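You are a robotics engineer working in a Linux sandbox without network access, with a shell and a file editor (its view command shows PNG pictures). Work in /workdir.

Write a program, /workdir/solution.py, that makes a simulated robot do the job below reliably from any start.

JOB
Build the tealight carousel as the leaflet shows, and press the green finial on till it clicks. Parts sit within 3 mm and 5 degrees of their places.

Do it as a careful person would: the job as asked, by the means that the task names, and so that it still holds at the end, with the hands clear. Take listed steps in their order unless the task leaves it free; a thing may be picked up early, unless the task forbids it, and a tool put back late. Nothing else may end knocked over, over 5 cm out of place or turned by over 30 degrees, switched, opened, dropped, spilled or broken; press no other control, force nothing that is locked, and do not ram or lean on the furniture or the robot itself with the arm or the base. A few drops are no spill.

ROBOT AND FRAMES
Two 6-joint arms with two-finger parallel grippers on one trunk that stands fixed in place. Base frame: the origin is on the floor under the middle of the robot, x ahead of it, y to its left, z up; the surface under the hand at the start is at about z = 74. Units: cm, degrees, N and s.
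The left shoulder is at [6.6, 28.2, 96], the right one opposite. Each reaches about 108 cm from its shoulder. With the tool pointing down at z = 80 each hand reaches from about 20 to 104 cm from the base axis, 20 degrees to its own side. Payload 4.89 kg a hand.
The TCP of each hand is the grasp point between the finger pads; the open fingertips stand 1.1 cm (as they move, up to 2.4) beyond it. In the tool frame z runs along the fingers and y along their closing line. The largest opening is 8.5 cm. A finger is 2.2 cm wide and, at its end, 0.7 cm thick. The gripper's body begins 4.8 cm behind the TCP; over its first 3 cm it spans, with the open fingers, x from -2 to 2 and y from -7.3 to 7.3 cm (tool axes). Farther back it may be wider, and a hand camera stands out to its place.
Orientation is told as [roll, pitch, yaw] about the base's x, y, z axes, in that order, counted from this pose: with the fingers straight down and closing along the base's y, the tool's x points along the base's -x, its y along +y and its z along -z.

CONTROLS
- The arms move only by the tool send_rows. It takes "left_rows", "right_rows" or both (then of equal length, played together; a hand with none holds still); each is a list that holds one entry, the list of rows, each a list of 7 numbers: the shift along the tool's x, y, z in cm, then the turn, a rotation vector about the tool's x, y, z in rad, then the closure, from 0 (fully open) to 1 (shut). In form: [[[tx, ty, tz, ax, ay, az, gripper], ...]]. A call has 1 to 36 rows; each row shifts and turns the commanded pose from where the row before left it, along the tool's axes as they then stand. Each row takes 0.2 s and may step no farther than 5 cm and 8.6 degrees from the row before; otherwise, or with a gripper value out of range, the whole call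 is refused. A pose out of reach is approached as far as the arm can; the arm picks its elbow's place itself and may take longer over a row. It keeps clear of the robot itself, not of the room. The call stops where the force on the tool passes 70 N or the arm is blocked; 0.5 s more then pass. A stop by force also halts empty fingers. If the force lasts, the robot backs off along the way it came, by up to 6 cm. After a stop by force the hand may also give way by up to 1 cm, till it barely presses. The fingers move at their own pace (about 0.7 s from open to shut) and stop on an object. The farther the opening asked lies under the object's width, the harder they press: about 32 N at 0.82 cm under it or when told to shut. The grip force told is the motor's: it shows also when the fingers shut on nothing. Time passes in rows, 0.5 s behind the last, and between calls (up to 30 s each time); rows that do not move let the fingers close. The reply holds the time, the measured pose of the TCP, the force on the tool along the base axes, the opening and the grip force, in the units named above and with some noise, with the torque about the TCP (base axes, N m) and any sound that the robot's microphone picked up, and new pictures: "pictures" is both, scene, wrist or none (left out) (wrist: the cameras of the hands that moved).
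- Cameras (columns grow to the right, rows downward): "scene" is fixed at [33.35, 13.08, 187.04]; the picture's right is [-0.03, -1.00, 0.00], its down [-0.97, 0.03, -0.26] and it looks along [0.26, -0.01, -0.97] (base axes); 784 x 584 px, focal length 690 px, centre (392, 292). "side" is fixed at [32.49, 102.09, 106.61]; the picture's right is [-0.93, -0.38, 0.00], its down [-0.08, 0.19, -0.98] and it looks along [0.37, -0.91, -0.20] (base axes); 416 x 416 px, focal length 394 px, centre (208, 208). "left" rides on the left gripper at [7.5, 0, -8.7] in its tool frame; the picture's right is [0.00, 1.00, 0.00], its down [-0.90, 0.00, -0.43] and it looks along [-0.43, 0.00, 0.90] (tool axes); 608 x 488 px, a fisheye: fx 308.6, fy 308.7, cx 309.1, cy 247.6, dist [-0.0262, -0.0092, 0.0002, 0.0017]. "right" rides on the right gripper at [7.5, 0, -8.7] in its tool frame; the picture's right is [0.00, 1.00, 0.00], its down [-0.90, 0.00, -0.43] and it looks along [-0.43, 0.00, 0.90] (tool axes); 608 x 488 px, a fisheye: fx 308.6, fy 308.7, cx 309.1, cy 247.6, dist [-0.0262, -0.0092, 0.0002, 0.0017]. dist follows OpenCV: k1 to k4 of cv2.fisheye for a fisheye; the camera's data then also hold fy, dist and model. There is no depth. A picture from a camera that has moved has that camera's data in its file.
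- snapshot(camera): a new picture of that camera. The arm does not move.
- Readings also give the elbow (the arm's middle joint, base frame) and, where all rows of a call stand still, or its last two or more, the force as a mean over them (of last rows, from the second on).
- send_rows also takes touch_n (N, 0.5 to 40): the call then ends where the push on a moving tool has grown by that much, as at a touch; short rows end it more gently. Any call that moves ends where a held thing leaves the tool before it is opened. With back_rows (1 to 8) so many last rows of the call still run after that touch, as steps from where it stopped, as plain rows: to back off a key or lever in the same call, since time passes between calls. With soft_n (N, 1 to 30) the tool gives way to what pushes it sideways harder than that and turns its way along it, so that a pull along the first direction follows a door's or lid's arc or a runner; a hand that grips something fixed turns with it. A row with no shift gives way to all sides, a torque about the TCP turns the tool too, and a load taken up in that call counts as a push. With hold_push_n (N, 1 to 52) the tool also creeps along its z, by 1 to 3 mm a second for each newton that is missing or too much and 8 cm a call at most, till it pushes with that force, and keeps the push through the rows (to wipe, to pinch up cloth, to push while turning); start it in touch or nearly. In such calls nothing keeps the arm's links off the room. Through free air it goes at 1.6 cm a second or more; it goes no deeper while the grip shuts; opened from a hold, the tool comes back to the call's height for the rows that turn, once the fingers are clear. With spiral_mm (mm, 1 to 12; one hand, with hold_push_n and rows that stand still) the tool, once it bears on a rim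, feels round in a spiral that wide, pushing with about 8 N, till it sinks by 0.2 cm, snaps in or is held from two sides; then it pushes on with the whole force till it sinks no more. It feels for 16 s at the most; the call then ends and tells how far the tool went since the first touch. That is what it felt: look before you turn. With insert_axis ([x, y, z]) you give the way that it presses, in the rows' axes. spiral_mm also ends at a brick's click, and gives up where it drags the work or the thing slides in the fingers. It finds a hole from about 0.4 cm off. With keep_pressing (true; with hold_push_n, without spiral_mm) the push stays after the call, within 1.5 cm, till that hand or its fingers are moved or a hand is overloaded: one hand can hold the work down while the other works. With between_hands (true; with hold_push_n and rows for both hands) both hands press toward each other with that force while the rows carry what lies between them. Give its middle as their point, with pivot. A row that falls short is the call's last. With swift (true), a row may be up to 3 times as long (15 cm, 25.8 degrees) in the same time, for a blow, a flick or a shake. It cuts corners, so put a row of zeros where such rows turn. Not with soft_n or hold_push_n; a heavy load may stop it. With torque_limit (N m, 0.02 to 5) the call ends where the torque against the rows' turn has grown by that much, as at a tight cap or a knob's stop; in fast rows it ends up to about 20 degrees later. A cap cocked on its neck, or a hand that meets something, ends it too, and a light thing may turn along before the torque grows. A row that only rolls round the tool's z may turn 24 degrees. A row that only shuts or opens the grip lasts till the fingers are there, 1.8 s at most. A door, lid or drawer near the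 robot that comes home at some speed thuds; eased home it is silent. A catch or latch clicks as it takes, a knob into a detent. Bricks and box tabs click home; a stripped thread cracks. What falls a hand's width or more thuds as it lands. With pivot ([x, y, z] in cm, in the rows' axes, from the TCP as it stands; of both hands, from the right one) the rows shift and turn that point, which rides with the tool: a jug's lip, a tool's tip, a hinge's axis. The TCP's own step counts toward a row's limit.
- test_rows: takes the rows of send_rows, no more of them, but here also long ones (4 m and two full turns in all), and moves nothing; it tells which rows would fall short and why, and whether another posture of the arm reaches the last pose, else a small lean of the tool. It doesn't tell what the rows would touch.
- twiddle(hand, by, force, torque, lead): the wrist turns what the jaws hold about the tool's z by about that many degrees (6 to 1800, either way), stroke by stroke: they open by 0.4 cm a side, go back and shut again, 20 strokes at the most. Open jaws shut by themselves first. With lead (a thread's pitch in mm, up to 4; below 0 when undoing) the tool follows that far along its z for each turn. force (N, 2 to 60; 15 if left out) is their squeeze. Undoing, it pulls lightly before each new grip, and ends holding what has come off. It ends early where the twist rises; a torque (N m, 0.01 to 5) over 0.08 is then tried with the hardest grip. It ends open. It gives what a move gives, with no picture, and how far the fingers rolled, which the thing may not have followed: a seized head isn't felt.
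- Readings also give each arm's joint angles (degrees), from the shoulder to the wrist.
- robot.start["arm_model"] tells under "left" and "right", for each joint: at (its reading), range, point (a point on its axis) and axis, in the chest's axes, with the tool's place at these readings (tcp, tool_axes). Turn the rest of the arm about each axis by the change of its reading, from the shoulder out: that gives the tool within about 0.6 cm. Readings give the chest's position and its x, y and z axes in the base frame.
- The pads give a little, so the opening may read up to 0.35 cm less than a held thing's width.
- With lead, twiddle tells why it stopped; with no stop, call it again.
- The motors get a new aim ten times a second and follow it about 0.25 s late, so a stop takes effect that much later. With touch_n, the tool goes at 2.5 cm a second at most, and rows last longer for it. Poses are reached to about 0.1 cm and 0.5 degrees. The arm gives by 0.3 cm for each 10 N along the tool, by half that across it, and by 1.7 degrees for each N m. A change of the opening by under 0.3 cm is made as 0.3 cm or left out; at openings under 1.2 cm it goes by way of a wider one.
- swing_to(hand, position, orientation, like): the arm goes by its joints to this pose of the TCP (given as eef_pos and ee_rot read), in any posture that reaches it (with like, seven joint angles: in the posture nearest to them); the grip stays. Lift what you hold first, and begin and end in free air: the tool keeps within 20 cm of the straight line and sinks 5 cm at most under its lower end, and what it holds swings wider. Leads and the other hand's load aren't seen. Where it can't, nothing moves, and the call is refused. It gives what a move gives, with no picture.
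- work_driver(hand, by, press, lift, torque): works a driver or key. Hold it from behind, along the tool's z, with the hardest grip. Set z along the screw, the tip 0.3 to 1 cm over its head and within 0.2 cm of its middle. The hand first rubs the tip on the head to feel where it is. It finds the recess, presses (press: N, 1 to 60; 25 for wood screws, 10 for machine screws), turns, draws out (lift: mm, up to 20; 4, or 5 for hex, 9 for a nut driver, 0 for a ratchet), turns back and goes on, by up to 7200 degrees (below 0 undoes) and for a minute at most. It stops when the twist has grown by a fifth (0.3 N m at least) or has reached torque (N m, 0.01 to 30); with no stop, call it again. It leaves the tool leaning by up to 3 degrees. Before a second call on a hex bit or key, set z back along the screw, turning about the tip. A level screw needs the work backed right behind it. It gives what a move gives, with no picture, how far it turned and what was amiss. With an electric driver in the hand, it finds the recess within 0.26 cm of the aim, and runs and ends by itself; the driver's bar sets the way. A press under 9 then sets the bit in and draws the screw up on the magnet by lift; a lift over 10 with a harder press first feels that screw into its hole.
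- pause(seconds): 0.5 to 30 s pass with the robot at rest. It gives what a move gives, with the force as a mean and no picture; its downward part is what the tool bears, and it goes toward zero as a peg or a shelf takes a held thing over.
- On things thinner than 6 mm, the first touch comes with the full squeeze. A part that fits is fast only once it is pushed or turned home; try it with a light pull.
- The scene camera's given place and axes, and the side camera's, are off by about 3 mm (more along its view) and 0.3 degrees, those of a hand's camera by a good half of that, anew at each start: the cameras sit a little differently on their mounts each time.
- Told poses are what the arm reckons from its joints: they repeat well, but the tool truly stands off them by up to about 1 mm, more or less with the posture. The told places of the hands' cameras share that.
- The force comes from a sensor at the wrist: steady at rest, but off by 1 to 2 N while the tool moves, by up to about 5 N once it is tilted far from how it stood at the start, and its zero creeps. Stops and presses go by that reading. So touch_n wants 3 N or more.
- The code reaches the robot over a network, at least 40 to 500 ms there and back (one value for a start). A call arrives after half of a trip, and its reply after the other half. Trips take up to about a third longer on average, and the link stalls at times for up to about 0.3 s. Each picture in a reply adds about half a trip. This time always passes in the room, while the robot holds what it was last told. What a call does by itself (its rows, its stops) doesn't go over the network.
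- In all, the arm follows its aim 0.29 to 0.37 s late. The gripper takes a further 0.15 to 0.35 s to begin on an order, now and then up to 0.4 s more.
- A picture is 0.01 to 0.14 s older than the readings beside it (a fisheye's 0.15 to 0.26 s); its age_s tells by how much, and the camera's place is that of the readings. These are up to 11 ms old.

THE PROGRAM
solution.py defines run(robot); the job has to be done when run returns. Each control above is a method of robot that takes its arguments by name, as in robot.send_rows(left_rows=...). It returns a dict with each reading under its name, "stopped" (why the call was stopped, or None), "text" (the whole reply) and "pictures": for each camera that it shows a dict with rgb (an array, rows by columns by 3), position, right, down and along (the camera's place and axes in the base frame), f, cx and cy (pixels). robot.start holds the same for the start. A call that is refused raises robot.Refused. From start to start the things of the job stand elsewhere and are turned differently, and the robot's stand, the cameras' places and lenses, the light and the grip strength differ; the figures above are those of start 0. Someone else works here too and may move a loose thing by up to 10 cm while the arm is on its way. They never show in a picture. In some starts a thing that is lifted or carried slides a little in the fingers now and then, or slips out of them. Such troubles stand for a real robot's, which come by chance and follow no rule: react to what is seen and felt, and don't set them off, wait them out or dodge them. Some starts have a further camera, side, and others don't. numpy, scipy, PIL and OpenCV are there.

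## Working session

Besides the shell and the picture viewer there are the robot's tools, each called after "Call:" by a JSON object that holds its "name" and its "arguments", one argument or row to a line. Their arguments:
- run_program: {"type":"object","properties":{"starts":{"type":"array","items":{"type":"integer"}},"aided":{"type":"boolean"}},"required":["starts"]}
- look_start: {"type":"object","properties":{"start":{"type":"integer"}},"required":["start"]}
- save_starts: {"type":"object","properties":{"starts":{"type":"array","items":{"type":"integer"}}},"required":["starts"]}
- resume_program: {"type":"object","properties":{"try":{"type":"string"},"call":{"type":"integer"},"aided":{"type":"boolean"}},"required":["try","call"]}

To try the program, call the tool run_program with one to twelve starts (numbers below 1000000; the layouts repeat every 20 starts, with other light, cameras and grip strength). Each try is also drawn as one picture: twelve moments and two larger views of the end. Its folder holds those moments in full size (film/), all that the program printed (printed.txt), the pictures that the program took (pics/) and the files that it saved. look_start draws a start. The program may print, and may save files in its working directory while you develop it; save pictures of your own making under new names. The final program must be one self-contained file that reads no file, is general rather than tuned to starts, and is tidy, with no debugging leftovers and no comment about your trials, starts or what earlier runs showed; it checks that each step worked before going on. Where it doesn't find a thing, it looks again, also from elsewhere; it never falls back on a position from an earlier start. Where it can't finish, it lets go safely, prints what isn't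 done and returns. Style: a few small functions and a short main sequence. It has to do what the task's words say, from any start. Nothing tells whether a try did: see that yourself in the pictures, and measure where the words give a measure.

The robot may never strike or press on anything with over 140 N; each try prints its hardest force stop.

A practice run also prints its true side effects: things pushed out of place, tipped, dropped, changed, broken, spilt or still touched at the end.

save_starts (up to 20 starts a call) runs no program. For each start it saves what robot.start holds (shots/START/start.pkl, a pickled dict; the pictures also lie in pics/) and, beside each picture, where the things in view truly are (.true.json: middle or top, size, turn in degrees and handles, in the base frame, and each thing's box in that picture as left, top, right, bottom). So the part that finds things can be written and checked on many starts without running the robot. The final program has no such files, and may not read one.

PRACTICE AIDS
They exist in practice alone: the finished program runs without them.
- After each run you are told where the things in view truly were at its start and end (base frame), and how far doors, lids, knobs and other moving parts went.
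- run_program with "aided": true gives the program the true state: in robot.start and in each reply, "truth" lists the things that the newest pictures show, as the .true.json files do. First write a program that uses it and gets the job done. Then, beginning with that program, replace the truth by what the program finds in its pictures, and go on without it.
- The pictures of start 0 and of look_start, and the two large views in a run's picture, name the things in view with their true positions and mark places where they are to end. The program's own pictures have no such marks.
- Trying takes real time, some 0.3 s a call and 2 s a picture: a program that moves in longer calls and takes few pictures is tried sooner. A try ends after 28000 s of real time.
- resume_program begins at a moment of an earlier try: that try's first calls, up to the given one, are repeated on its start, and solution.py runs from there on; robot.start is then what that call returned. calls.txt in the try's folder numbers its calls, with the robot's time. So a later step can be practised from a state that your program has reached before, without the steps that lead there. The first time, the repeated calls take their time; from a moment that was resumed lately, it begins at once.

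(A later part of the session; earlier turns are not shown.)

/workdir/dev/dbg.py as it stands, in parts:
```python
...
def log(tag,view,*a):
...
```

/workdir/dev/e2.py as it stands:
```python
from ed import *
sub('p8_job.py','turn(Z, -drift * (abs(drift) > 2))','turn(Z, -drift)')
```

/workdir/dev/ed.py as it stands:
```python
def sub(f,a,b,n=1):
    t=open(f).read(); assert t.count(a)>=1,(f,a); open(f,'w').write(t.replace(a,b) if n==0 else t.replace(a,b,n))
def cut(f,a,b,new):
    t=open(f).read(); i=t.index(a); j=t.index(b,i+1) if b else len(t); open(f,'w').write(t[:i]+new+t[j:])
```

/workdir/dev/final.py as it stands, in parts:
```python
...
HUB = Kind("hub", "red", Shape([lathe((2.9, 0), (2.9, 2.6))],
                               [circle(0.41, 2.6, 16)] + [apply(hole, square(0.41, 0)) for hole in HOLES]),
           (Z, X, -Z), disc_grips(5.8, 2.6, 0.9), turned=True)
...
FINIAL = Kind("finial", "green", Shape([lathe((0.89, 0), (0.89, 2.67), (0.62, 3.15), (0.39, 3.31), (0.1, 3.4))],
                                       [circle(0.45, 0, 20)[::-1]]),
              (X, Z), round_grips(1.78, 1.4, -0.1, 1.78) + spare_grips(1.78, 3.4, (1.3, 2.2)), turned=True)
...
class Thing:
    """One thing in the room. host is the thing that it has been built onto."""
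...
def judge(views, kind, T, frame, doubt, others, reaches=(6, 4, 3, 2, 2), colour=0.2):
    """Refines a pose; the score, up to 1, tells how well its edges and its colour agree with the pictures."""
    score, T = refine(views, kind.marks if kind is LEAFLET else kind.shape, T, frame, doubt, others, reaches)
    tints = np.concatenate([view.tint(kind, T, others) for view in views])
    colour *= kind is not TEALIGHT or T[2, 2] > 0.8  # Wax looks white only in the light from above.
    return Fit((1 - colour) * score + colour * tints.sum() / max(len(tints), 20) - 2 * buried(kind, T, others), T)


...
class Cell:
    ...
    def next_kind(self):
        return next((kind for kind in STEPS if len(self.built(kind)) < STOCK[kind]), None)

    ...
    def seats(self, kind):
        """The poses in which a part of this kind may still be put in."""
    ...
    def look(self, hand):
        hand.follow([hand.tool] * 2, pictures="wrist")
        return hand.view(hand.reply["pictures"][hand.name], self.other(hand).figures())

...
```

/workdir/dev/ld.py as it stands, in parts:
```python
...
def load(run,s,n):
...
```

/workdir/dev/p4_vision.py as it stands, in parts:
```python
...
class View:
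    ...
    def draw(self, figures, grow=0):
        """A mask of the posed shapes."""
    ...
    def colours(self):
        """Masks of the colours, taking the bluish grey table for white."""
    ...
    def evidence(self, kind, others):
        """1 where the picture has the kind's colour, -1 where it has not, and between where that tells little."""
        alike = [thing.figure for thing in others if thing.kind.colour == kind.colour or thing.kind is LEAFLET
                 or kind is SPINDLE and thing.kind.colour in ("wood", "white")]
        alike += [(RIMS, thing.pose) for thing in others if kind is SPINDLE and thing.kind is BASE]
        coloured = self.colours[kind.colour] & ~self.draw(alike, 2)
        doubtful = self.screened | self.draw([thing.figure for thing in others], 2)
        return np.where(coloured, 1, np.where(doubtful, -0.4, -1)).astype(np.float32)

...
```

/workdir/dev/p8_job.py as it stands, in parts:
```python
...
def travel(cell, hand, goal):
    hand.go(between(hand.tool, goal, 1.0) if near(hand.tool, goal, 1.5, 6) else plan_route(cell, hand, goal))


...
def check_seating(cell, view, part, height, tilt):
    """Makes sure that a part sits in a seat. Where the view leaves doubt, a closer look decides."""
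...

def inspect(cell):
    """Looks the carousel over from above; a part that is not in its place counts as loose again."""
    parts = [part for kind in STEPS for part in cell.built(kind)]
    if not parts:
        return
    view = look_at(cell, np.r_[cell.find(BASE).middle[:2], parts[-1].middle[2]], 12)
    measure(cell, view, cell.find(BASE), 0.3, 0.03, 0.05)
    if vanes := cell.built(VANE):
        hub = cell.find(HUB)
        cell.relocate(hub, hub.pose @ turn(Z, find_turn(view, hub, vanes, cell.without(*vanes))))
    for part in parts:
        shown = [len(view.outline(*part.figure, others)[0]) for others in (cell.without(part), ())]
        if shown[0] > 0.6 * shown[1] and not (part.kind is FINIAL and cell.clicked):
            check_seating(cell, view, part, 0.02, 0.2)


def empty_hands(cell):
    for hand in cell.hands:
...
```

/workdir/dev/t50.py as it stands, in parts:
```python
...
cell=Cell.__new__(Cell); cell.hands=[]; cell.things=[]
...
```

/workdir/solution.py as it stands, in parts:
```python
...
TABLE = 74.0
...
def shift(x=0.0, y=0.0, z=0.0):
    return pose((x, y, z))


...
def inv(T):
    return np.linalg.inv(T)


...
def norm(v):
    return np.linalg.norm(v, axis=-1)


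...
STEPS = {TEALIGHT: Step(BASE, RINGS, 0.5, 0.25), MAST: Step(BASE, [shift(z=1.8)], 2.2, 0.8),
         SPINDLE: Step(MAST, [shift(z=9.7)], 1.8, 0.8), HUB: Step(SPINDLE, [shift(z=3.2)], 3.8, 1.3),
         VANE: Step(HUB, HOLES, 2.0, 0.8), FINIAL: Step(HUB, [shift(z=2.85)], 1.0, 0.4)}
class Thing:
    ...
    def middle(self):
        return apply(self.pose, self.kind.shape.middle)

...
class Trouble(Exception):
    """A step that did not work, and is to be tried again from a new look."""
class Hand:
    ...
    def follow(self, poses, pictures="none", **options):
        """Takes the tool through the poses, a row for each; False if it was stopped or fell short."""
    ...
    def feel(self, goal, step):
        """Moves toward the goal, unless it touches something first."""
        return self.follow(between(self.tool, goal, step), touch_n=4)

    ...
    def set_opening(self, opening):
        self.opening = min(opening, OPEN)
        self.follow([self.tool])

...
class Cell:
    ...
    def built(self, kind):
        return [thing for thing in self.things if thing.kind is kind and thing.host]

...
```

```bash
cd /workdir/dev; cat > e3.py <<'EOF'
from ed import *
sub('p4_vision.py','''        coloured = self.colours[kind.colour] & ~self.draw(alike, 2)
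''','''        over_mast = [thing.figure for thing in others if kind is FINIAL and thing.kind is HUB and thing.host]
        coloured = self.colours[kind.colour] & (~self.draw(alike, 2) | self.draw(over_mast))
''')
sub('p8_job.py','''def inspect(cell):''','''def check_free_seats(cell, view, kind):
    """Notes a part that shows in a seat thought free, for a closer look. The rest of its kind are searched anew."""
    others = [thing for thing in cell.things if thing.host or thing.kind is not kind]
    for seat in cell.seats(kind)[::len(kind.spins)]:
        fit = judge([view], kind, seat, seat, (0.1, 0.1, 0.1, 1, 1, 3), others, colour=0.5)
        log("freeseat", None, kind.name, round(fit.score, 2))
        if fit.score > 0.7:
            cell.things = others + [Thing(kind, seat)]


def inspect(cell):''')
sub('p8_job.py','''            check_seating(cell, view, part, 0.02, 0.2)
''','''            check_seating(cell, view, part, 0.02, 0.2)
    if kind := cell.next_kind():
        check_free_seats(cell, view, kind)
''')
EOF
python e3.py; python t50.py | tail -8; cat drop.py; cat drops.txt | head -20
```

```text
564_right identify 0.86 [-0.08 -0.05  0.02] tilt 0.0
[ 0.1   0.1  -0.05]
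 tumbled 0.83 [-0.07 -0.07 -0.01] tilt 0.7
 both 0.88 [-0.08 -0.06 -0.01] tilt 0.3
579_left identify 0.87 [0.02 0.15 0.04] tilt 0.0
[0.1  0.1  0.25]
 tumbled 0.83 [-0.08  0.08 -0.03] tilt 2.7
 both 0.89 [ 0.    0.12 -0.03] tilt 0.6
"""forces drops, to practise the recovery"""
from p8_job import *
import p8_job as J, os, re
ORIG=J.line_up
# start -> list of (kind, number built, how, arg)
exec(open('/workdir/dev/drops.txt').read())
TODO=[]
def line_up(cell,hand):
    part=hand.held
    for job in TODO:
        name,count,how,arg=job
        if part.kind.name==name and len(cell.built(part.kind))==count:
            TODO.remove(job); base=cell.find(BASE); tree=obstacles(cell,part)
            if how=='tilt':
                spots=box(cell.wall-np.arange(37,60,4),range(-24,29,4),[TABLE]); spot=spots[np.argmax(tree.tree.query(spots+Z)[0])]
                Ts=[pose(spot+Z*arg[1])@turn(Z,y)@turn(Y,arg[0])@turn(Z,s)@pose(-part.kind.shape.middle) for y in range(0,360,30) for s in range(0,360,30)]
            else:
                where=np.r_[base.middle[:2]+arg[:2],TABLE+arg[2]]
                Ts=[pose(where)@turn(Y,arg[3])@turn(Z,y)@pose(-part.kind.shape.middle) for y in ([arg[4]] if len(arg)>4 else range(0,360,30))]
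            tools=np.array(Ts)@inv(hand.grip); cost=strain(hand,tools[:,None]); room=clearance(tree,tools,hand.width+2,hand.side)
            cost=np.where(room>.3,cost,np.inf)
            if not np.isfinite(cost.min()): log('NODROP',None,job); print('no drop',job); break
            travel(cell,hand,tools[cost.argmin()]); hand.held=None; hand.set_opening(hand.width+2); hand.follow([hand.tool]*8)
            part.pose=shift(z=TABLE+1-part.middle[2])@part.pose; log('DROP',None,job); raise Trouble(f'forced drop {name}')
    return ORIG(cell,hand)
J.line_up=line_up
RUN=J.run
def run(robot):
    import pickle,glob
    s=min(range(20),key=lambda s:norm(np.array(pickle.load(open(f'/workdir/shots/{s}/start.pkl','rb'))['left_eef_pos'])-robot.start['left_eef_pos']))
    TODO[:]=DROPS.get(s,[]); print('layout',s,os.getcwd()[-14:])
    RUN(robot)
DROPS={0: [('spindle', 0, 'at', ((6.0), (1.9), 16, 0)), ('vane', 2, 'at', ((-12.6), (-1.2), 24, 0)), ('vane', 5, 'at', ((8.8), (3.1), 25, 0)), ('finial', 0, 'at', ((-6.4), (4.1), 25, 0))], 1: [('mast', 0, 'at', ((-8.7), (0.4), 14, 0)), ('vane', 0, 'at', ((1.1), (11.5), 24, 0)), ('vane', 5, 'at', ((10.3), (-1.7), 25, 0)), ('finial', 0, 'at', ((7.7), (-11.4), 25, 0))], 3: [('spindle', 0, 'at', ((1.7), (12.0), 16, 0)), ('vane', 1, 'at', ((-7.0), (-2.5), 24, 0)), ('vane', 5, 'at', ((6.7), (-6.3), 25, 0)), ('finial', 0, 'at', ((-1.6), (-3.4), 25, 0))], 4: [('mast', 0, 'at', ((-3.4), (6.6), 14, 0)), ('vane', 1, 'at', ((13.0), (1.5), 24, 0)), ('vane', 5, 'at', ((12.7), (0.1), 25, 0)), ('finial', 0, 'at', ((-8.3), (3.5), 25, 0))], 5: [('vane', 0, 'at', ((5.5), (7.4), 24, 0)), ('vane', 5, 'at', ((-11.9), (4.0), 25, 0)), ('finial', 0, 'at', ((1.2), (12.5), 25, 0))], 7: [('mast', 0, 'at', ((3.7), (-5.5), 14, 0)), ('vane', 0, 'at', ((-12.6), (-0.5), 24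, 0)), ('vane', 3, 'at', ((1.0), (11.0), 25, 0)), ('finial', 0, 'at', ((2.9), (-1.3), 25, 0))], 8: [('vane', 1, 'at', ((-11.0), (8.1), 24, 0)), ('vane', 4, 'at', ((-13.6), (-5.0), 25, 0)), ('finial', 0, 'at', ((-0.3), (-5.9), 25, 0))], 9: [('spindle', 0, 'at', ((-7.4), (7.3), 16, 0)), ('vane', 0, 'at', ((-11.5), (2.7), 24, 0)), ('vane', 5, 'at', ((-5.6), (-6.8), 25, 0)), ('finial', 0, 'at', ((-1.5), (-4.0), 25, 0))], 10: [('mast', 0, 'at', ((12.6), (-0.7), 14, 0)), ('vane', 0, 'at', ((-6.4), (5.3), 24, 0)), ('vane', 5, 'at', ((-9.8), (9.1), 25, 0)), ('finial', 0, 'at', ((-8.8), (-7.5), 25, 0))], 12: [('spindle', 0, 'at', ((9.0), (-2.4), 16, 0)), ('vane', 1, 'at', ((7.3), (10.4), 24, 0)), ('vane', 5, 'at', ((7.3), (-10.4), 25, 0)), ('finial', 0, 'at', ((-7.4), (-2.6), 25, 0))], 15: [('spindle', 0, 'at', ((8.3), (-0.6), 16, 0)), ('vane', 2, 'at', ((9.8), (0.1), 24, 0)), ('vane', 3, 'at', ((-7.0), (-7.6), 25, 0)), ('finial', 0, 'at', ((12.6), (-6.6), 25, 0))], 18: [('spindle', 0, 'at', ((-6.9), (-1.2), 16, 0)), ('vane', 1, 'at', ((7.0), (10.7), 24, 0)), ('vane', 3, 'at', ((9.2), (4.6), 25, 0)), ('finial', 0, 'at', ((6.3), (-11.7), 25, 0))]}
```

```bash
cd /workdir/dev; cat > drop2.py <<'EOF'
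"""practice only: lets parts fall at their seats"""
from p8_job import *
import p8_job as J, pickle
ORIG=J.line_up; TODO=[]; H=[0]
def line_up(cell,hand):
    part=hand.held; seat=ORIG(cell,hand); job=(part.kind.name,len(cell.built(part.kind)))
    if seat is not None and job in TODO:
        TODO.remove(job); d=STEPS[part.kind].depth
        travel(cell,hand,seat@shift(z=d+max(H[0],1))@inv(hand.grip)); hand.feel(seat@shift(z=d+H[0])@inv(hand.grip),.1)
        hand.held=None; hand.set_opening(hand.width+.7); hand.follow([hand.tool]*5)
        part.pose=shift(z=TABLE+1-part.middle[2])@part.pose; log('DROP',None,job,H[0]); raise Trouble(f'forced drop {job}')
    return seat
J.line_up=line_up
RUN=J.run
def run(robot):
    s=min(range(20),key=lambda s:norm(np.array(pickle.load(open(f'/workdir/shots/{s}/start.pkl','rb'))['left_eef_pos'])-robot.start['left_eef_pos']))
    H[0]=(-.3,.35,1.5)[s%3]; print('layout',s,'height',H[0])
    TODO[:]=[('tealight',2),('mast',0),('spindle',0),('hub',0),('vane',1),('vane',5),('finial',0)]
    RUN(robot)
EOF
printf "import sys; sys.path.insert(0,'/workdir/dev')\nfrom drop2 import *\n" > ../solution.py; cd ..; python -c "import solution; print(solution.run)"
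```

```text
<function run at 0x7ff359798e00>
```

Call:
{"name": "run_program", "arguments": {
  "starts": [0,4,5,9,10,11]
}}

```text
start 0: the program ran to its end; ended at 372 s after 197 calls; force stops 0; side effects: none; picture: runs/043_start0/film.png
truly, at the start (base frame, cm): carousel base middle [63.8, 7.8, 76.0], turned -86.0 degrees; tealight middle [40.6, 22.2, 75.1], turned -24.0 degrees; tealight middle [68.1, 24.7, 75.1], turned 98.0 degrees; tealight middle [80.8, 14.9, 75.1], turned 24.0 degrees; tealight middle [47.6, 10.2, 75.1], turned 122.0 degrees; green mast middle [59.7, 36.8, 80.3], turned 74.0 degrees; brass spindle middle [60.2, 23.4, 77.5], turned -126.0 degrees; red hub middle [37.9, 13.5, 75.3], turned -176.0 degrees; wooden vane middle [55.9, -9.3, 75.1], turned 3.0 degrees; wooden vane middle [83.3, -6.9, 75.1], turned -20.0 degrees; wooden vane middle [84.3, -19.7, 75.1], turned -119.0 degrees; wooden vane middle [35.5, -2.3, 75.1], turned -13.0 degrees; wooden vane middle [46.1, -20.5, 75.1], turned -114.0 degrees; wooden vane middle [48.6, -32.6, 75.1], turned 111.0 degrees; green finial middle [52.1, -17.1, 74.9], turned -34.0 degrees; vane holder middle [65.5, -19.1, 75.4], turned -87.0 degrees
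truly, at the end (base frame, cm): carousel base middle [63.8, 7.8, 76.0], turned -86.0 degrees; tealight middle [68.7, 3.5, 76.9], turned -31.0 degrees; tealight middle [68.1, 12.7, 76.9], turned 88.0 degrees; tealight middle [58.8, 12.1, 76.9], turned 19.0 degrees; tealight middle [59.4, 2.8, 76.9], turned 124.0 degrees; green mast middle [63.8, 7.8, 81.6], turned 56.0 degrees; brass spindle middle [60.2, 23.4, 77.5], turned -126.0 degrees; red hub middle [37.9, 13.5, 75.3], turned -176.0 degrees; wooden vane middle [55.9, -9.3, 75.1], turned 3.0 degrees; wooden vane middle [83.3, -6.9, 75.1], turned -20.0 degrees; wooden vane middle [84.3, -19.7, 75.1], turned -119.0 degrees; wooden vane middle [35.5, -2.3, 75.1], turned -13.0 degrees; wooden vane middle [46.1, -20.5, 75.1], turned -114.0 degrees; wooden vane middle [48.6, -32.6, 75.1], turned 111.0 degrees; green finial middle [52.1, -17.1, 74.9], turned -34.0 degrees; pink tablet middle [31.9, -57.0, 79.0], turned -90.0 degrees
layout 0 height -0.3
Trouble: forced drop ('tealight', 2).
Trouble: forced drop ('mast', 0).
Trouble: the base is not where it was.
Trouble: the base is not where it was.
Trouble: the base is not where it was.
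Trouble: the base is not where it was.
Trouble: the base is not where it was.
Trouble: the base is not where it was.
Trouble: the base is not where it was.
Trouble: the base is not where it was.
Trouble: the base is not where it was.
Not done: 1 x mast, 1 x spindle, 1 x hub, 6 x vane, 1 x finial, the finial's click

start 4: the program ran to its end; ended at 339 s after 195 calls; force stops 0; side effects: none; picture: runs/043_start4/film.png
truly, at the start (base frame, cm): carousel base middle [66.1, 15.7, 76.0], turned -77.0 degrees; tealight middle [80.6, 33.1, 75.1], turned -101.0 degrees; tealight middle [62.1, 38.6, 75.1], turned -15.0 degrees; tealight middle [48.1, 36.5, 75.1], turned 26.0 degrees; tealight middle [74.3, 44.7, 75.1], turned -170.0 degrees; green mast middle [74.0, 38.2, 80.3], turned 91.0 degrees; brass spindle middle [63.9, 32.8, 77.5], turned -45.0 degrees; red hub middle [41.0, 4.0, 75.3], turned -88.0 degrees; wooden vane middle [51.4, 6.4, 75.1], turned -100.0 degrees; wooden vane middle [55.0, -20.7, 75.1], turned -93.0 degrees; wooden vane middle [73.0, -12.2, 76.5], turned 0.0 degrees; wooden vane middle [91.3, 12.7, 75.1], turned 39.0 degrees; wooden vane middle [76.5, -37.4, 75.1], turned -48.0 degrees; wooden vane middle [61.0, -36.6, 75.1], turned -107.0 degrees; green finial middle [74.7, -22.7, 74.9], turned -103.0 degrees; mast holder middle [74.1, 35.4, 75.3], turned -89.0 degrees
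truly, at the end (base frame, cm): carousel base middle [66.1, 15.7, 76.0], turned -77.0 degrees; tealight middle [69.5, 21.3, 76.9], turned -117.0 degrees; tealight middle [60.5, 19.2, 76.9], turned -34.0 degrees; tealight middle [71.7, 12.2, 76.9], turned 10.0 degrees; tealight middle [62.6, 10.1, 76.9], turned 159.0 degrees; green mast middle [66.1, 15.7, 81.6], turned 70.0 degrees; brass spindle middle [63.9, 32.8, 77.5], turned -45.0 degrees; red hub middle [41.0, 4.0, 75.3], turned -88.0 degrees; wooden vane middle [51.4, 6.4, 75.1], turned -100.0 degrees; wooden vane middle [55.0, -20.7, 75.1], turned -93.0 degrees; wooden vane middle [73.0, -12.2, 76.5], turned 0.0 degrees; wooden vane middle [91.3, 12.7, 75.1], turned 39.0 degrees; wooden vane middle [76.5, -37.4, 75.1], turned -48.0 degrees; wooden vane middle [61.0, -36.6, 75.1], turned -107.0 degrees; green finial middle [74.7, -22.7, 74.9], turned -103.0 degrees; pink tablet middle [36.9, -52.0, 79.0], turned -90.0 degrees
layout 4 height 0.35
Trouble: forced drop ('tealight', 2).
Trouble: forced drop ('mast', 0).
Trouble: the base is not where it was.
Trouble: the base is not where it was.
Trouble: the base is not where it was.
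Trouble: the base is not where it was.
Trouble: the base is not where it was.
Trouble: the base is not where it was.
Trouble: the base is not where it was.
Trouble: the base is not where it was.
Trouble: the base is not where it was.
Not done: 1 x mast, 1 x spindle, 1 x hub, 6 x vane, 1 x finial, the finial's click

start 5: the program ran to its end; ended at 371 s after 200 calls; force stops 0; side effects: none; picture: runs/043_start5/film.png
truly, at the start (base frame, cm): carousel base middle [66.3, 2.5, 76.0], turned -93.0 degrees; tealight middle [55.8, 25.6, 75.1], turned -104.0 degrees; tealight middle [73.0, 27.3, 75.1], turned 41.0 degrees; tealight middle [49.4, 20.1, 75.1], turned 69.0 degrees; tealight middle [42.1, 33.2, 75.1], turned -153.0 degrees; green mast middle [65.8, 29.2, 80.3], turned 92.0 degrees; brass spindle middle [88.0, 5.8, 77.5], turned -123.0 degrees; red hub middle [88.8, -0.7, 75.3], turned -164.0 degrees; wooden vane middle [46.8, 11.0, 75.1], turned 137.0 degrees; wooden vane middle [47.6, 0.0, 75.1], turned 141.0 degrees; wooden vane middle [82.6, -43.0, 75.1], turned -17.0 degrees; wooden vane middle [40.6, -11.5, 75.1], turned -142.0 degrees; wooden vane middle [55.8, -19.6, 75.1], turned 55.0 degrees; wooden vane middle [87.8, -19.3, 75.1], turned 58.0 degrees; green finial middle [76.1, -11.9, 74.9], turned 157.0 degrees; vane holder middle [67.2, -24.5, 75.4], turned -90.0 degrees
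truly, at the end (base frame, cm): carousel base middle [66.3, 2.5, 76.0], turned -93.0 degrees; tealight middle [71.2, 7.0, 76.9], turned -123.0 degrees; tealight middle [61.4, -1.9, 76.9], turned 9.0 degrees; tealight middle [61.9, 7.4, 76.9], turned 61.0 degrees; tealight middle [70.7, -2.4, 76.9], turned -180.0 degrees; green mast middle [66.3, 2.5, 81.6], turned 61.0 degrees; brass spindle middle [88.0, 5.8, 77.5], turned -123.0 degrees; red hub middle [88.8, -0.7, 75.3], turned -164.0 degrees; wooden vane middle [46.8, 11.0, 75.1], turned 137.0 degrees; wooden vane middle [47.6, 0.0, 75.1], turned 141.0 degrees; wooden vane middle [82.6, -43.0, 75.1], turned -17.0 degrees; wooden vane middle [40.6, -11.5, 75.1], turned -142.0 degrees; wooden vane middle [55.8, -19.6, 75.1], turned 55.0 degrees; wooden vane middle [87.8, -19.3, 75.1], turned 58.0 degrees; green finial middle [76.1, -11.9, 74.9], turned 157.0 degrees; pink tablet middle [36.9, -62.0, 79.0], turned -90.0 degrees
layout 5 height 1.5
Trouble: forced drop ('tealight', 2).
Trouble: forced drop ('mast', 0).
Trouble: the base is not where it was.
Trouble: the base is not where it was.
Trouble: the base is not where it was.
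Trouble: the base is not where it was.
Trouble: the base is not where it was.
Trouble: the base is not where it was.
Trouble: the base is not where it was.
Trouble: the base is not where it was.
Trouble: the base is not where it was.
Not done: 1 x mast, 1 x spindle, 1 x hub, 6 x vane, 1 x finial, the finial's click

start 9: the program ran to its end; ended at 387 s after 200 calls; force stops 0; side effects: none; picture: runs/043_start9/film.png
truly, at the start (base frame, cm): carousel base middle [76.5, 8.4, 76.0], turned -82.0 degrees; tealight middle [70.1, 47.1, 75.1], turned -111.0 degrees; tealight middle [62.3, 30.6, 75.1], turned -128.0 degrees; tealight middle [61.2, 12.1, 75.1], turned -133.0 degrees; tealight middle [56.1, 19.2, 75.1], turned -27.0 degrees; green mast middle [74.6, 35.5, 80.3], turned 79.0 degrees; brass spindle middle [74.4, 24.1, 77.5], turned 63.0 degrees; red hub middle [54.8, -5.0, 75.3], turned 133.0 degrees; wooden vane middle [46.1, 13.3, 75.1], turned 155.0 degrees; wooden vane middle [85.7, -16.8, 75.1], turned -153.0 degrees; wooden vane middle [57.5, -37.7, 75.1], turned -20.0 degrees; wooden vane middle [58.1, -20.4, 75.1], turned -48.0 degrees; wooden vane middle [60.7, -31.7, 75.1], turned 143.0 degrees; wooden vane middle [86.0, -30.8, 75.1], turned -120.0 degrees; green finial middle [91.5, -6.6, 74.9], turned -86.0 degrees; vane holder middle [72.2, -19.5, 75.4], turned -90.0 degrees
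truly, at the end (base frame, cm): carousel base middle [76.5, 8.4, 76.0], turned -82.0 degrees; tealight middle [72.5, 3.1, 76.9], turned -145.0 degrees; tealight middle [81.7, 4.5, 76.9], turned -145.0 degrees; tealight middle [71.2, 12.4, 76.9], turned -125.0 degrees; tealight middle [80.4, 13.7, 76.9], turned -32.0 degrees; green mast middle [76.5, 8.4, 81.6], turned 54.0 degrees; brass spindle middle [74.4, 24.1, 77.5], turned 63.0 degrees; red hub middle [54.8, -5.0, 75.3], turned 133.0 degrees; wooden vane middle [46.1, 13.3, 75.1], turned 155.0 degrees; wooden vane middle [85.7, -16.8, 75.1], turned -153.0 degrees; wooden vane middle [57.5, -37.7, 75.1], turned -20.0 degrees; wooden vane middle [58.1, -20.4, 75.1], turned -48.0 degrees; wooden vane middle [60.7, -31.7, 75.1], turned 143.0 degrees; wooden vane middle [86.0, -30.8, 75.1], turned -120.0 degrees; green finial middle [91.5, -6.6, 74.9], turned -86.0 degrees; pink tablet middle [41.9, -57.0, 79.0], turned -90.0 degrees
layout 9 height -0.3
Trouble: forced drop ('tealight', 2).
Trouble: forced drop ('mast', 0).
Trouble: the base is not where it was.
Trouble: the base is not where it was.
Trouble: the base is not where it was.
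Trouble: the base is not where it was.
Trouble: the base is not where it was.
Trouble: the base is not where it was.
Trouble: the base is not where it was.
Trouble: the base is not where it was.
Trouble: the base is not where it was.
Not done: 1 x mast, 1 x spindle, 1 x hub, 6 x vane, 1 x finial, the finial's click

start 10: the program ran to its end; ended at 412 s after 202 calls; force stops 0; side effects: none; picture: runs/043_start10/film.png
truly, at the start (base frame, cm): carousel base middle [65.2, 8.8, 76.0], turned 7.0 degrees; tealight middle [82.3, -0.5, 75.1], turned 65.0 degrees; tealight middle [49.6, 10.9, 75.1], turned -145.0 degrees; tealight middle [80.4, 7.2, 75.1], turned 0.0 degrees; tealight middle [58.5, 42.3, 75.1], turned -112.0 degrees; green mast middle [67.9, 36.8, 80.3], turned 83.0 degrees; brass spindle middle [73.5, 25.3, 77.5], turned -165.0 degrees; red hub middle [40.2, -12.2, 75.3], turned 124.0 degrees; wooden vane middle [59.9, -25.7, 75.1], turned -24.0 degrees; wooden vane middle [42.6, -0.2, 75.1], turned -136.0 degrees; wooden vane middle [57.3, -36.6, 75.1], turned 81.0 degrees; wooden vane middle [80.4, -26.7, 75.1], turned 150.0 degrees; wooden vane middle [74.0, -40.8, 75.1], turned 79.0 degrees; wooden vane middle [93.8, -2.2, 75.1], turned -32.0 degrees; green finial middle [55.7, -8.9, 74.9], turned -82.0 degrees; vane holder middle [67.6, -20.7, 75.4], turned -89.0 degrees
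truly, at the end (base frame, cm): carousel base middle [65.2, 8.8, 76.0], turned 7.0 degrees; tealight middle [70.5, 4.7, 76.9], turned 70.0 degrees; tealight middle [60.1, 12.8, 76.9], turned -137.0 degrees; tealight middle [69.3, 14.0, 76.9], turned 4.0 degrees; tealight middle [61.1, 3.7, 76.9], turned -151.0 degrees; green mast middle [65.2, 8.8, 81.6], turned 57.0 degrees; brass spindle middle [73.5, 25.3, 77.5], turned -165.0 degrees; red hub middle [40.2, -12.2, 75.3], turned 124.0 degrees; wooden vane middle [59.9, -25.7, 75.1], turned -24.0 degrees; wooden vane middle [42.6, -0.2, 75.1], turned -136.0 degrees; wooden vane middle [57.3, -36.6, 75.1], turned 81.0 degrees; wooden vane middle [80.4, -26.7, 75.1], turned 150.0 degrees; wooden vane middle [74.0, -40.8, 75.1], turned 79.0 degrees; wooden vane middle [93.8, -2.2, 75.1], turned -32.0 degrees; green finial middle [55.7, -8.9, 74.9], turned -82.0 degrees; pink tablet middle [36.9, -57.0, 79.0], turned -90.0 degrees
layout 10 height 0.35
Trouble: forced drop ('tealight', 2).
Trouble: forced drop ('mast', 0).
Trouble: the base is not where it was.
Trouble: the base is not where it was.
Trouble: the base is not where it was.
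Trouble: the base is not where it was.
Trouble: the base is not where it was.
Trouble: the base is not where it was.
Trouble: the base is not where it was.
Trouble: the base is not where it was.
Trouble: the base is not where it was.
Not done: 1 x mast, 1 x spindle, 1 x hub, 6 x vane, 1 x finial, the finial's click

start 11: the program ran to its end; ended at 459 s after 200 calls; force stops 0; side effects: none; picture: runs/043_start11/film.png
truly, at the start (base frame, cm): carousel base middle [66.3, 18.7, 76.0], turned -87.0 degrees; tealight middle [64.6, 51.8, 75.1], turned -115.0 degrees; tealight middle [40.8, 18.3, 75.1], turned -157.0 degrees; tealight middle [53.5, 3.8, 75.1], turned 126.0 degrees; tealight middle [37.6, 38.1, 75.1], turned 167.0 degrees; green mast middle [67.9, 40.7, 80.3], turned 81.0 degrees; brass spindle middle [58.4, 34.7, 77.5], turned -171.0 degrees; red hub middle [47.1, 31.1, 75.3], turned -89.0 degrees; wooden vane middle [39.9, 1.0, 75.1], turned 14.0 degrees; wooden vane middle [69.0, -0.7, 76.5], turned 6.0 degrees; wooden vane middle [51.0, -21.4, 75.1], turned -106.0 degrees; wooden vane middle [84.9, -17.0, 75.1], turned -9.0 degrees; wooden vane middle [64.7, -33.7, 75.1], turned 164.0 degrees; wooden vane middle [56.5, -27.3, 75.1], turned -102.0 degrees; green finial middle [88.6, 14.9, 74.9], turned -51.0 degrees; vane holder middle [63.9, -8.2, 75.4], turned -84.0 degrees
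truly, at the end (base frame, cm): carousel base middle [66.3, 18.7, 76.0], turned -87.0 degrees; tealight middle [61.3, 23.0, 76.9], turned -150.0 degrees; tealight middle [71.2, 14.3, 76.9], turned -157.0 degrees; tealight middle [61.9, 13.8, 76.9], turned 146.0 degrees; tealight middle [70.7, 23.7, 76.9], turned 157.0 degrees; green mast middle [66.3, 18.7, 81.6], turned 49.0 degrees; brass spindle middle [58.4, 34.7, 77.5], turned -171.0 degrees; red hub middle [47.1, 31.1, 75.3], turned -89.0 degrees; wooden vane middle [39.9, 1.0, 75.1], turned 14.0 degrees; wooden vane middle [69.0, -0.7, 76.5], turned 6.0 degrees; wooden vane middle [51.0, -21.4, 75.1], turned -106.0 degrees; wooden vane middle [84.9, -17.0, 75.1], turned -9.0 degrees; wooden vane middle [64.7, -33.7, 75.1], turned 164.0 degrees; wooden vane middle [56.5, -27.3, 75.1], turned -102.0 degrees; green finial middle [88.6, 14.9, 74.9], turned -51.0 degrees; pink tablet middle [31.9, -47.0, 79.0], turned -90.0 degrees
layout 11 height 1.5
Trouble: forced drop ('tealight', 2).
Trouble: forced drop ('mast', 0).
Trouble: the base is not where it was.
Trouble: the base is not where it was.
Trouble: the base is not where it was.
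Trouble: the base is not where it was.
Trouble: the base is not where it was.
Trouble: the base is not where it was.
Trouble: the base is not where it was.
Trouble: the base is not where it was.
Trouble: the base is not where it was.
Not done: 1 x mast, 1 x spindle, 1 x hub, 6 x vane, 1 x finial, the finial's click
```

```bash
cd /workdir; cat solution.py | head -5; ls dev; ls runs | tail -20; cat dev/drop2.py
```

```text
import sys; sys.path.insert(0,'/workdir/dev')
from drop2 import *
__pycache__
bak7
bak8
bak9
base.py
build.py
dbg.py
drop.py
drop2.py
drops.txt
drops_old.txt
e1.py
e2.py
e3.py
e4.py
e5.py
e6.py
e7.py
ed.py
final.py
fitdev.py
fix0.pkl
good_015.py
good_039.py
good_041.py
ld.py
lg.sh
mkres.py
ov.py
p1_geometry.py
p2_robot.py
p3_parts.py
p4_vision.py
p5_find.py
p6_hand.py
p7_plan.py
p8_job.py
res.py
st.py
t1.py
t10.py
t11.py
t12.py
t13.py
t14.py
t15.py
t16.py
t17.py
t18.py
t19.py
t2.py
t20.py
t21.py
t22.py
t23.py
t24.py
t25.py
t26.py
t27.py
t28.py
t29.py
t3.py
t30.py
t31.py
t32.py
t33.py
t34.py
t35.py
t36.py
t37.py
t38.py
t39.py
t4.py
t40.py
t41.py
t42.py
t43.pkl
t43.py
t43_vane.pkl
t44.py
t45.py
t46.py
t5.py
t50.py
t6.py
t7.py
t8.py
t9.py
tb.py
tp.py
tv.py
vw.py
041_start98
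041_start99
042_start104
042_start105
042_start106
042_start107
042_start108
042_start109
042_start110
042_start111
042_start112
042_start113
042_start114
042_start115
043_start0
043_start10
043_start11
043_start4
043_start5
043_start9
"""practice only: lets parts fall at their seats"""
from p8_job import *
import p8_job as J, pickle
ORIG=J.line_up; TODO=[]; H=[0]
def line_up(cell,hand):
    part=hand.held; seat=ORIG(cell,hand); job=(part.kind.name,len(cell.built(part.kind)))
    if seat is not None and job in TODO:
        TODO.remove(job); d=STEPS[part.kind].depth
        travel(cell,hand,seat@shift(z=d+max(H[0],1))@inv(hand.grip)); hand.feel(seat@shift(z=d+H[0])@inv(hand.grip),.1)
        hand.held=None; hand.set_opening(hand.width+.7); hand.follow([hand.tool]*5)
        part.pose=shift(z=TABLE+1-part.middle[2])@part.pose; log('DROP',None,job,H[0]); raise Trouble(f'forced drop {job}')
    return seat
J.line_up=line_up
RUN=J.run
def run(robot):
    s=min(range(20),key=lambda s:norm(np.array(pickle.load(open(f'/workdir/shots/{s}/start.pkl','rb'))['left_eef_pos'])-robot.start['left_eef_pos']))
    H[0]=(-.3,.35,1.5)[s%3]; print('layout',s,'height',H[0])
    TODO[:]=[('tealight',2),('mast',0),('spindle',0),('hub',0),('vane',1),('vane',5),('finial',0)]
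    RUN(robot)
```

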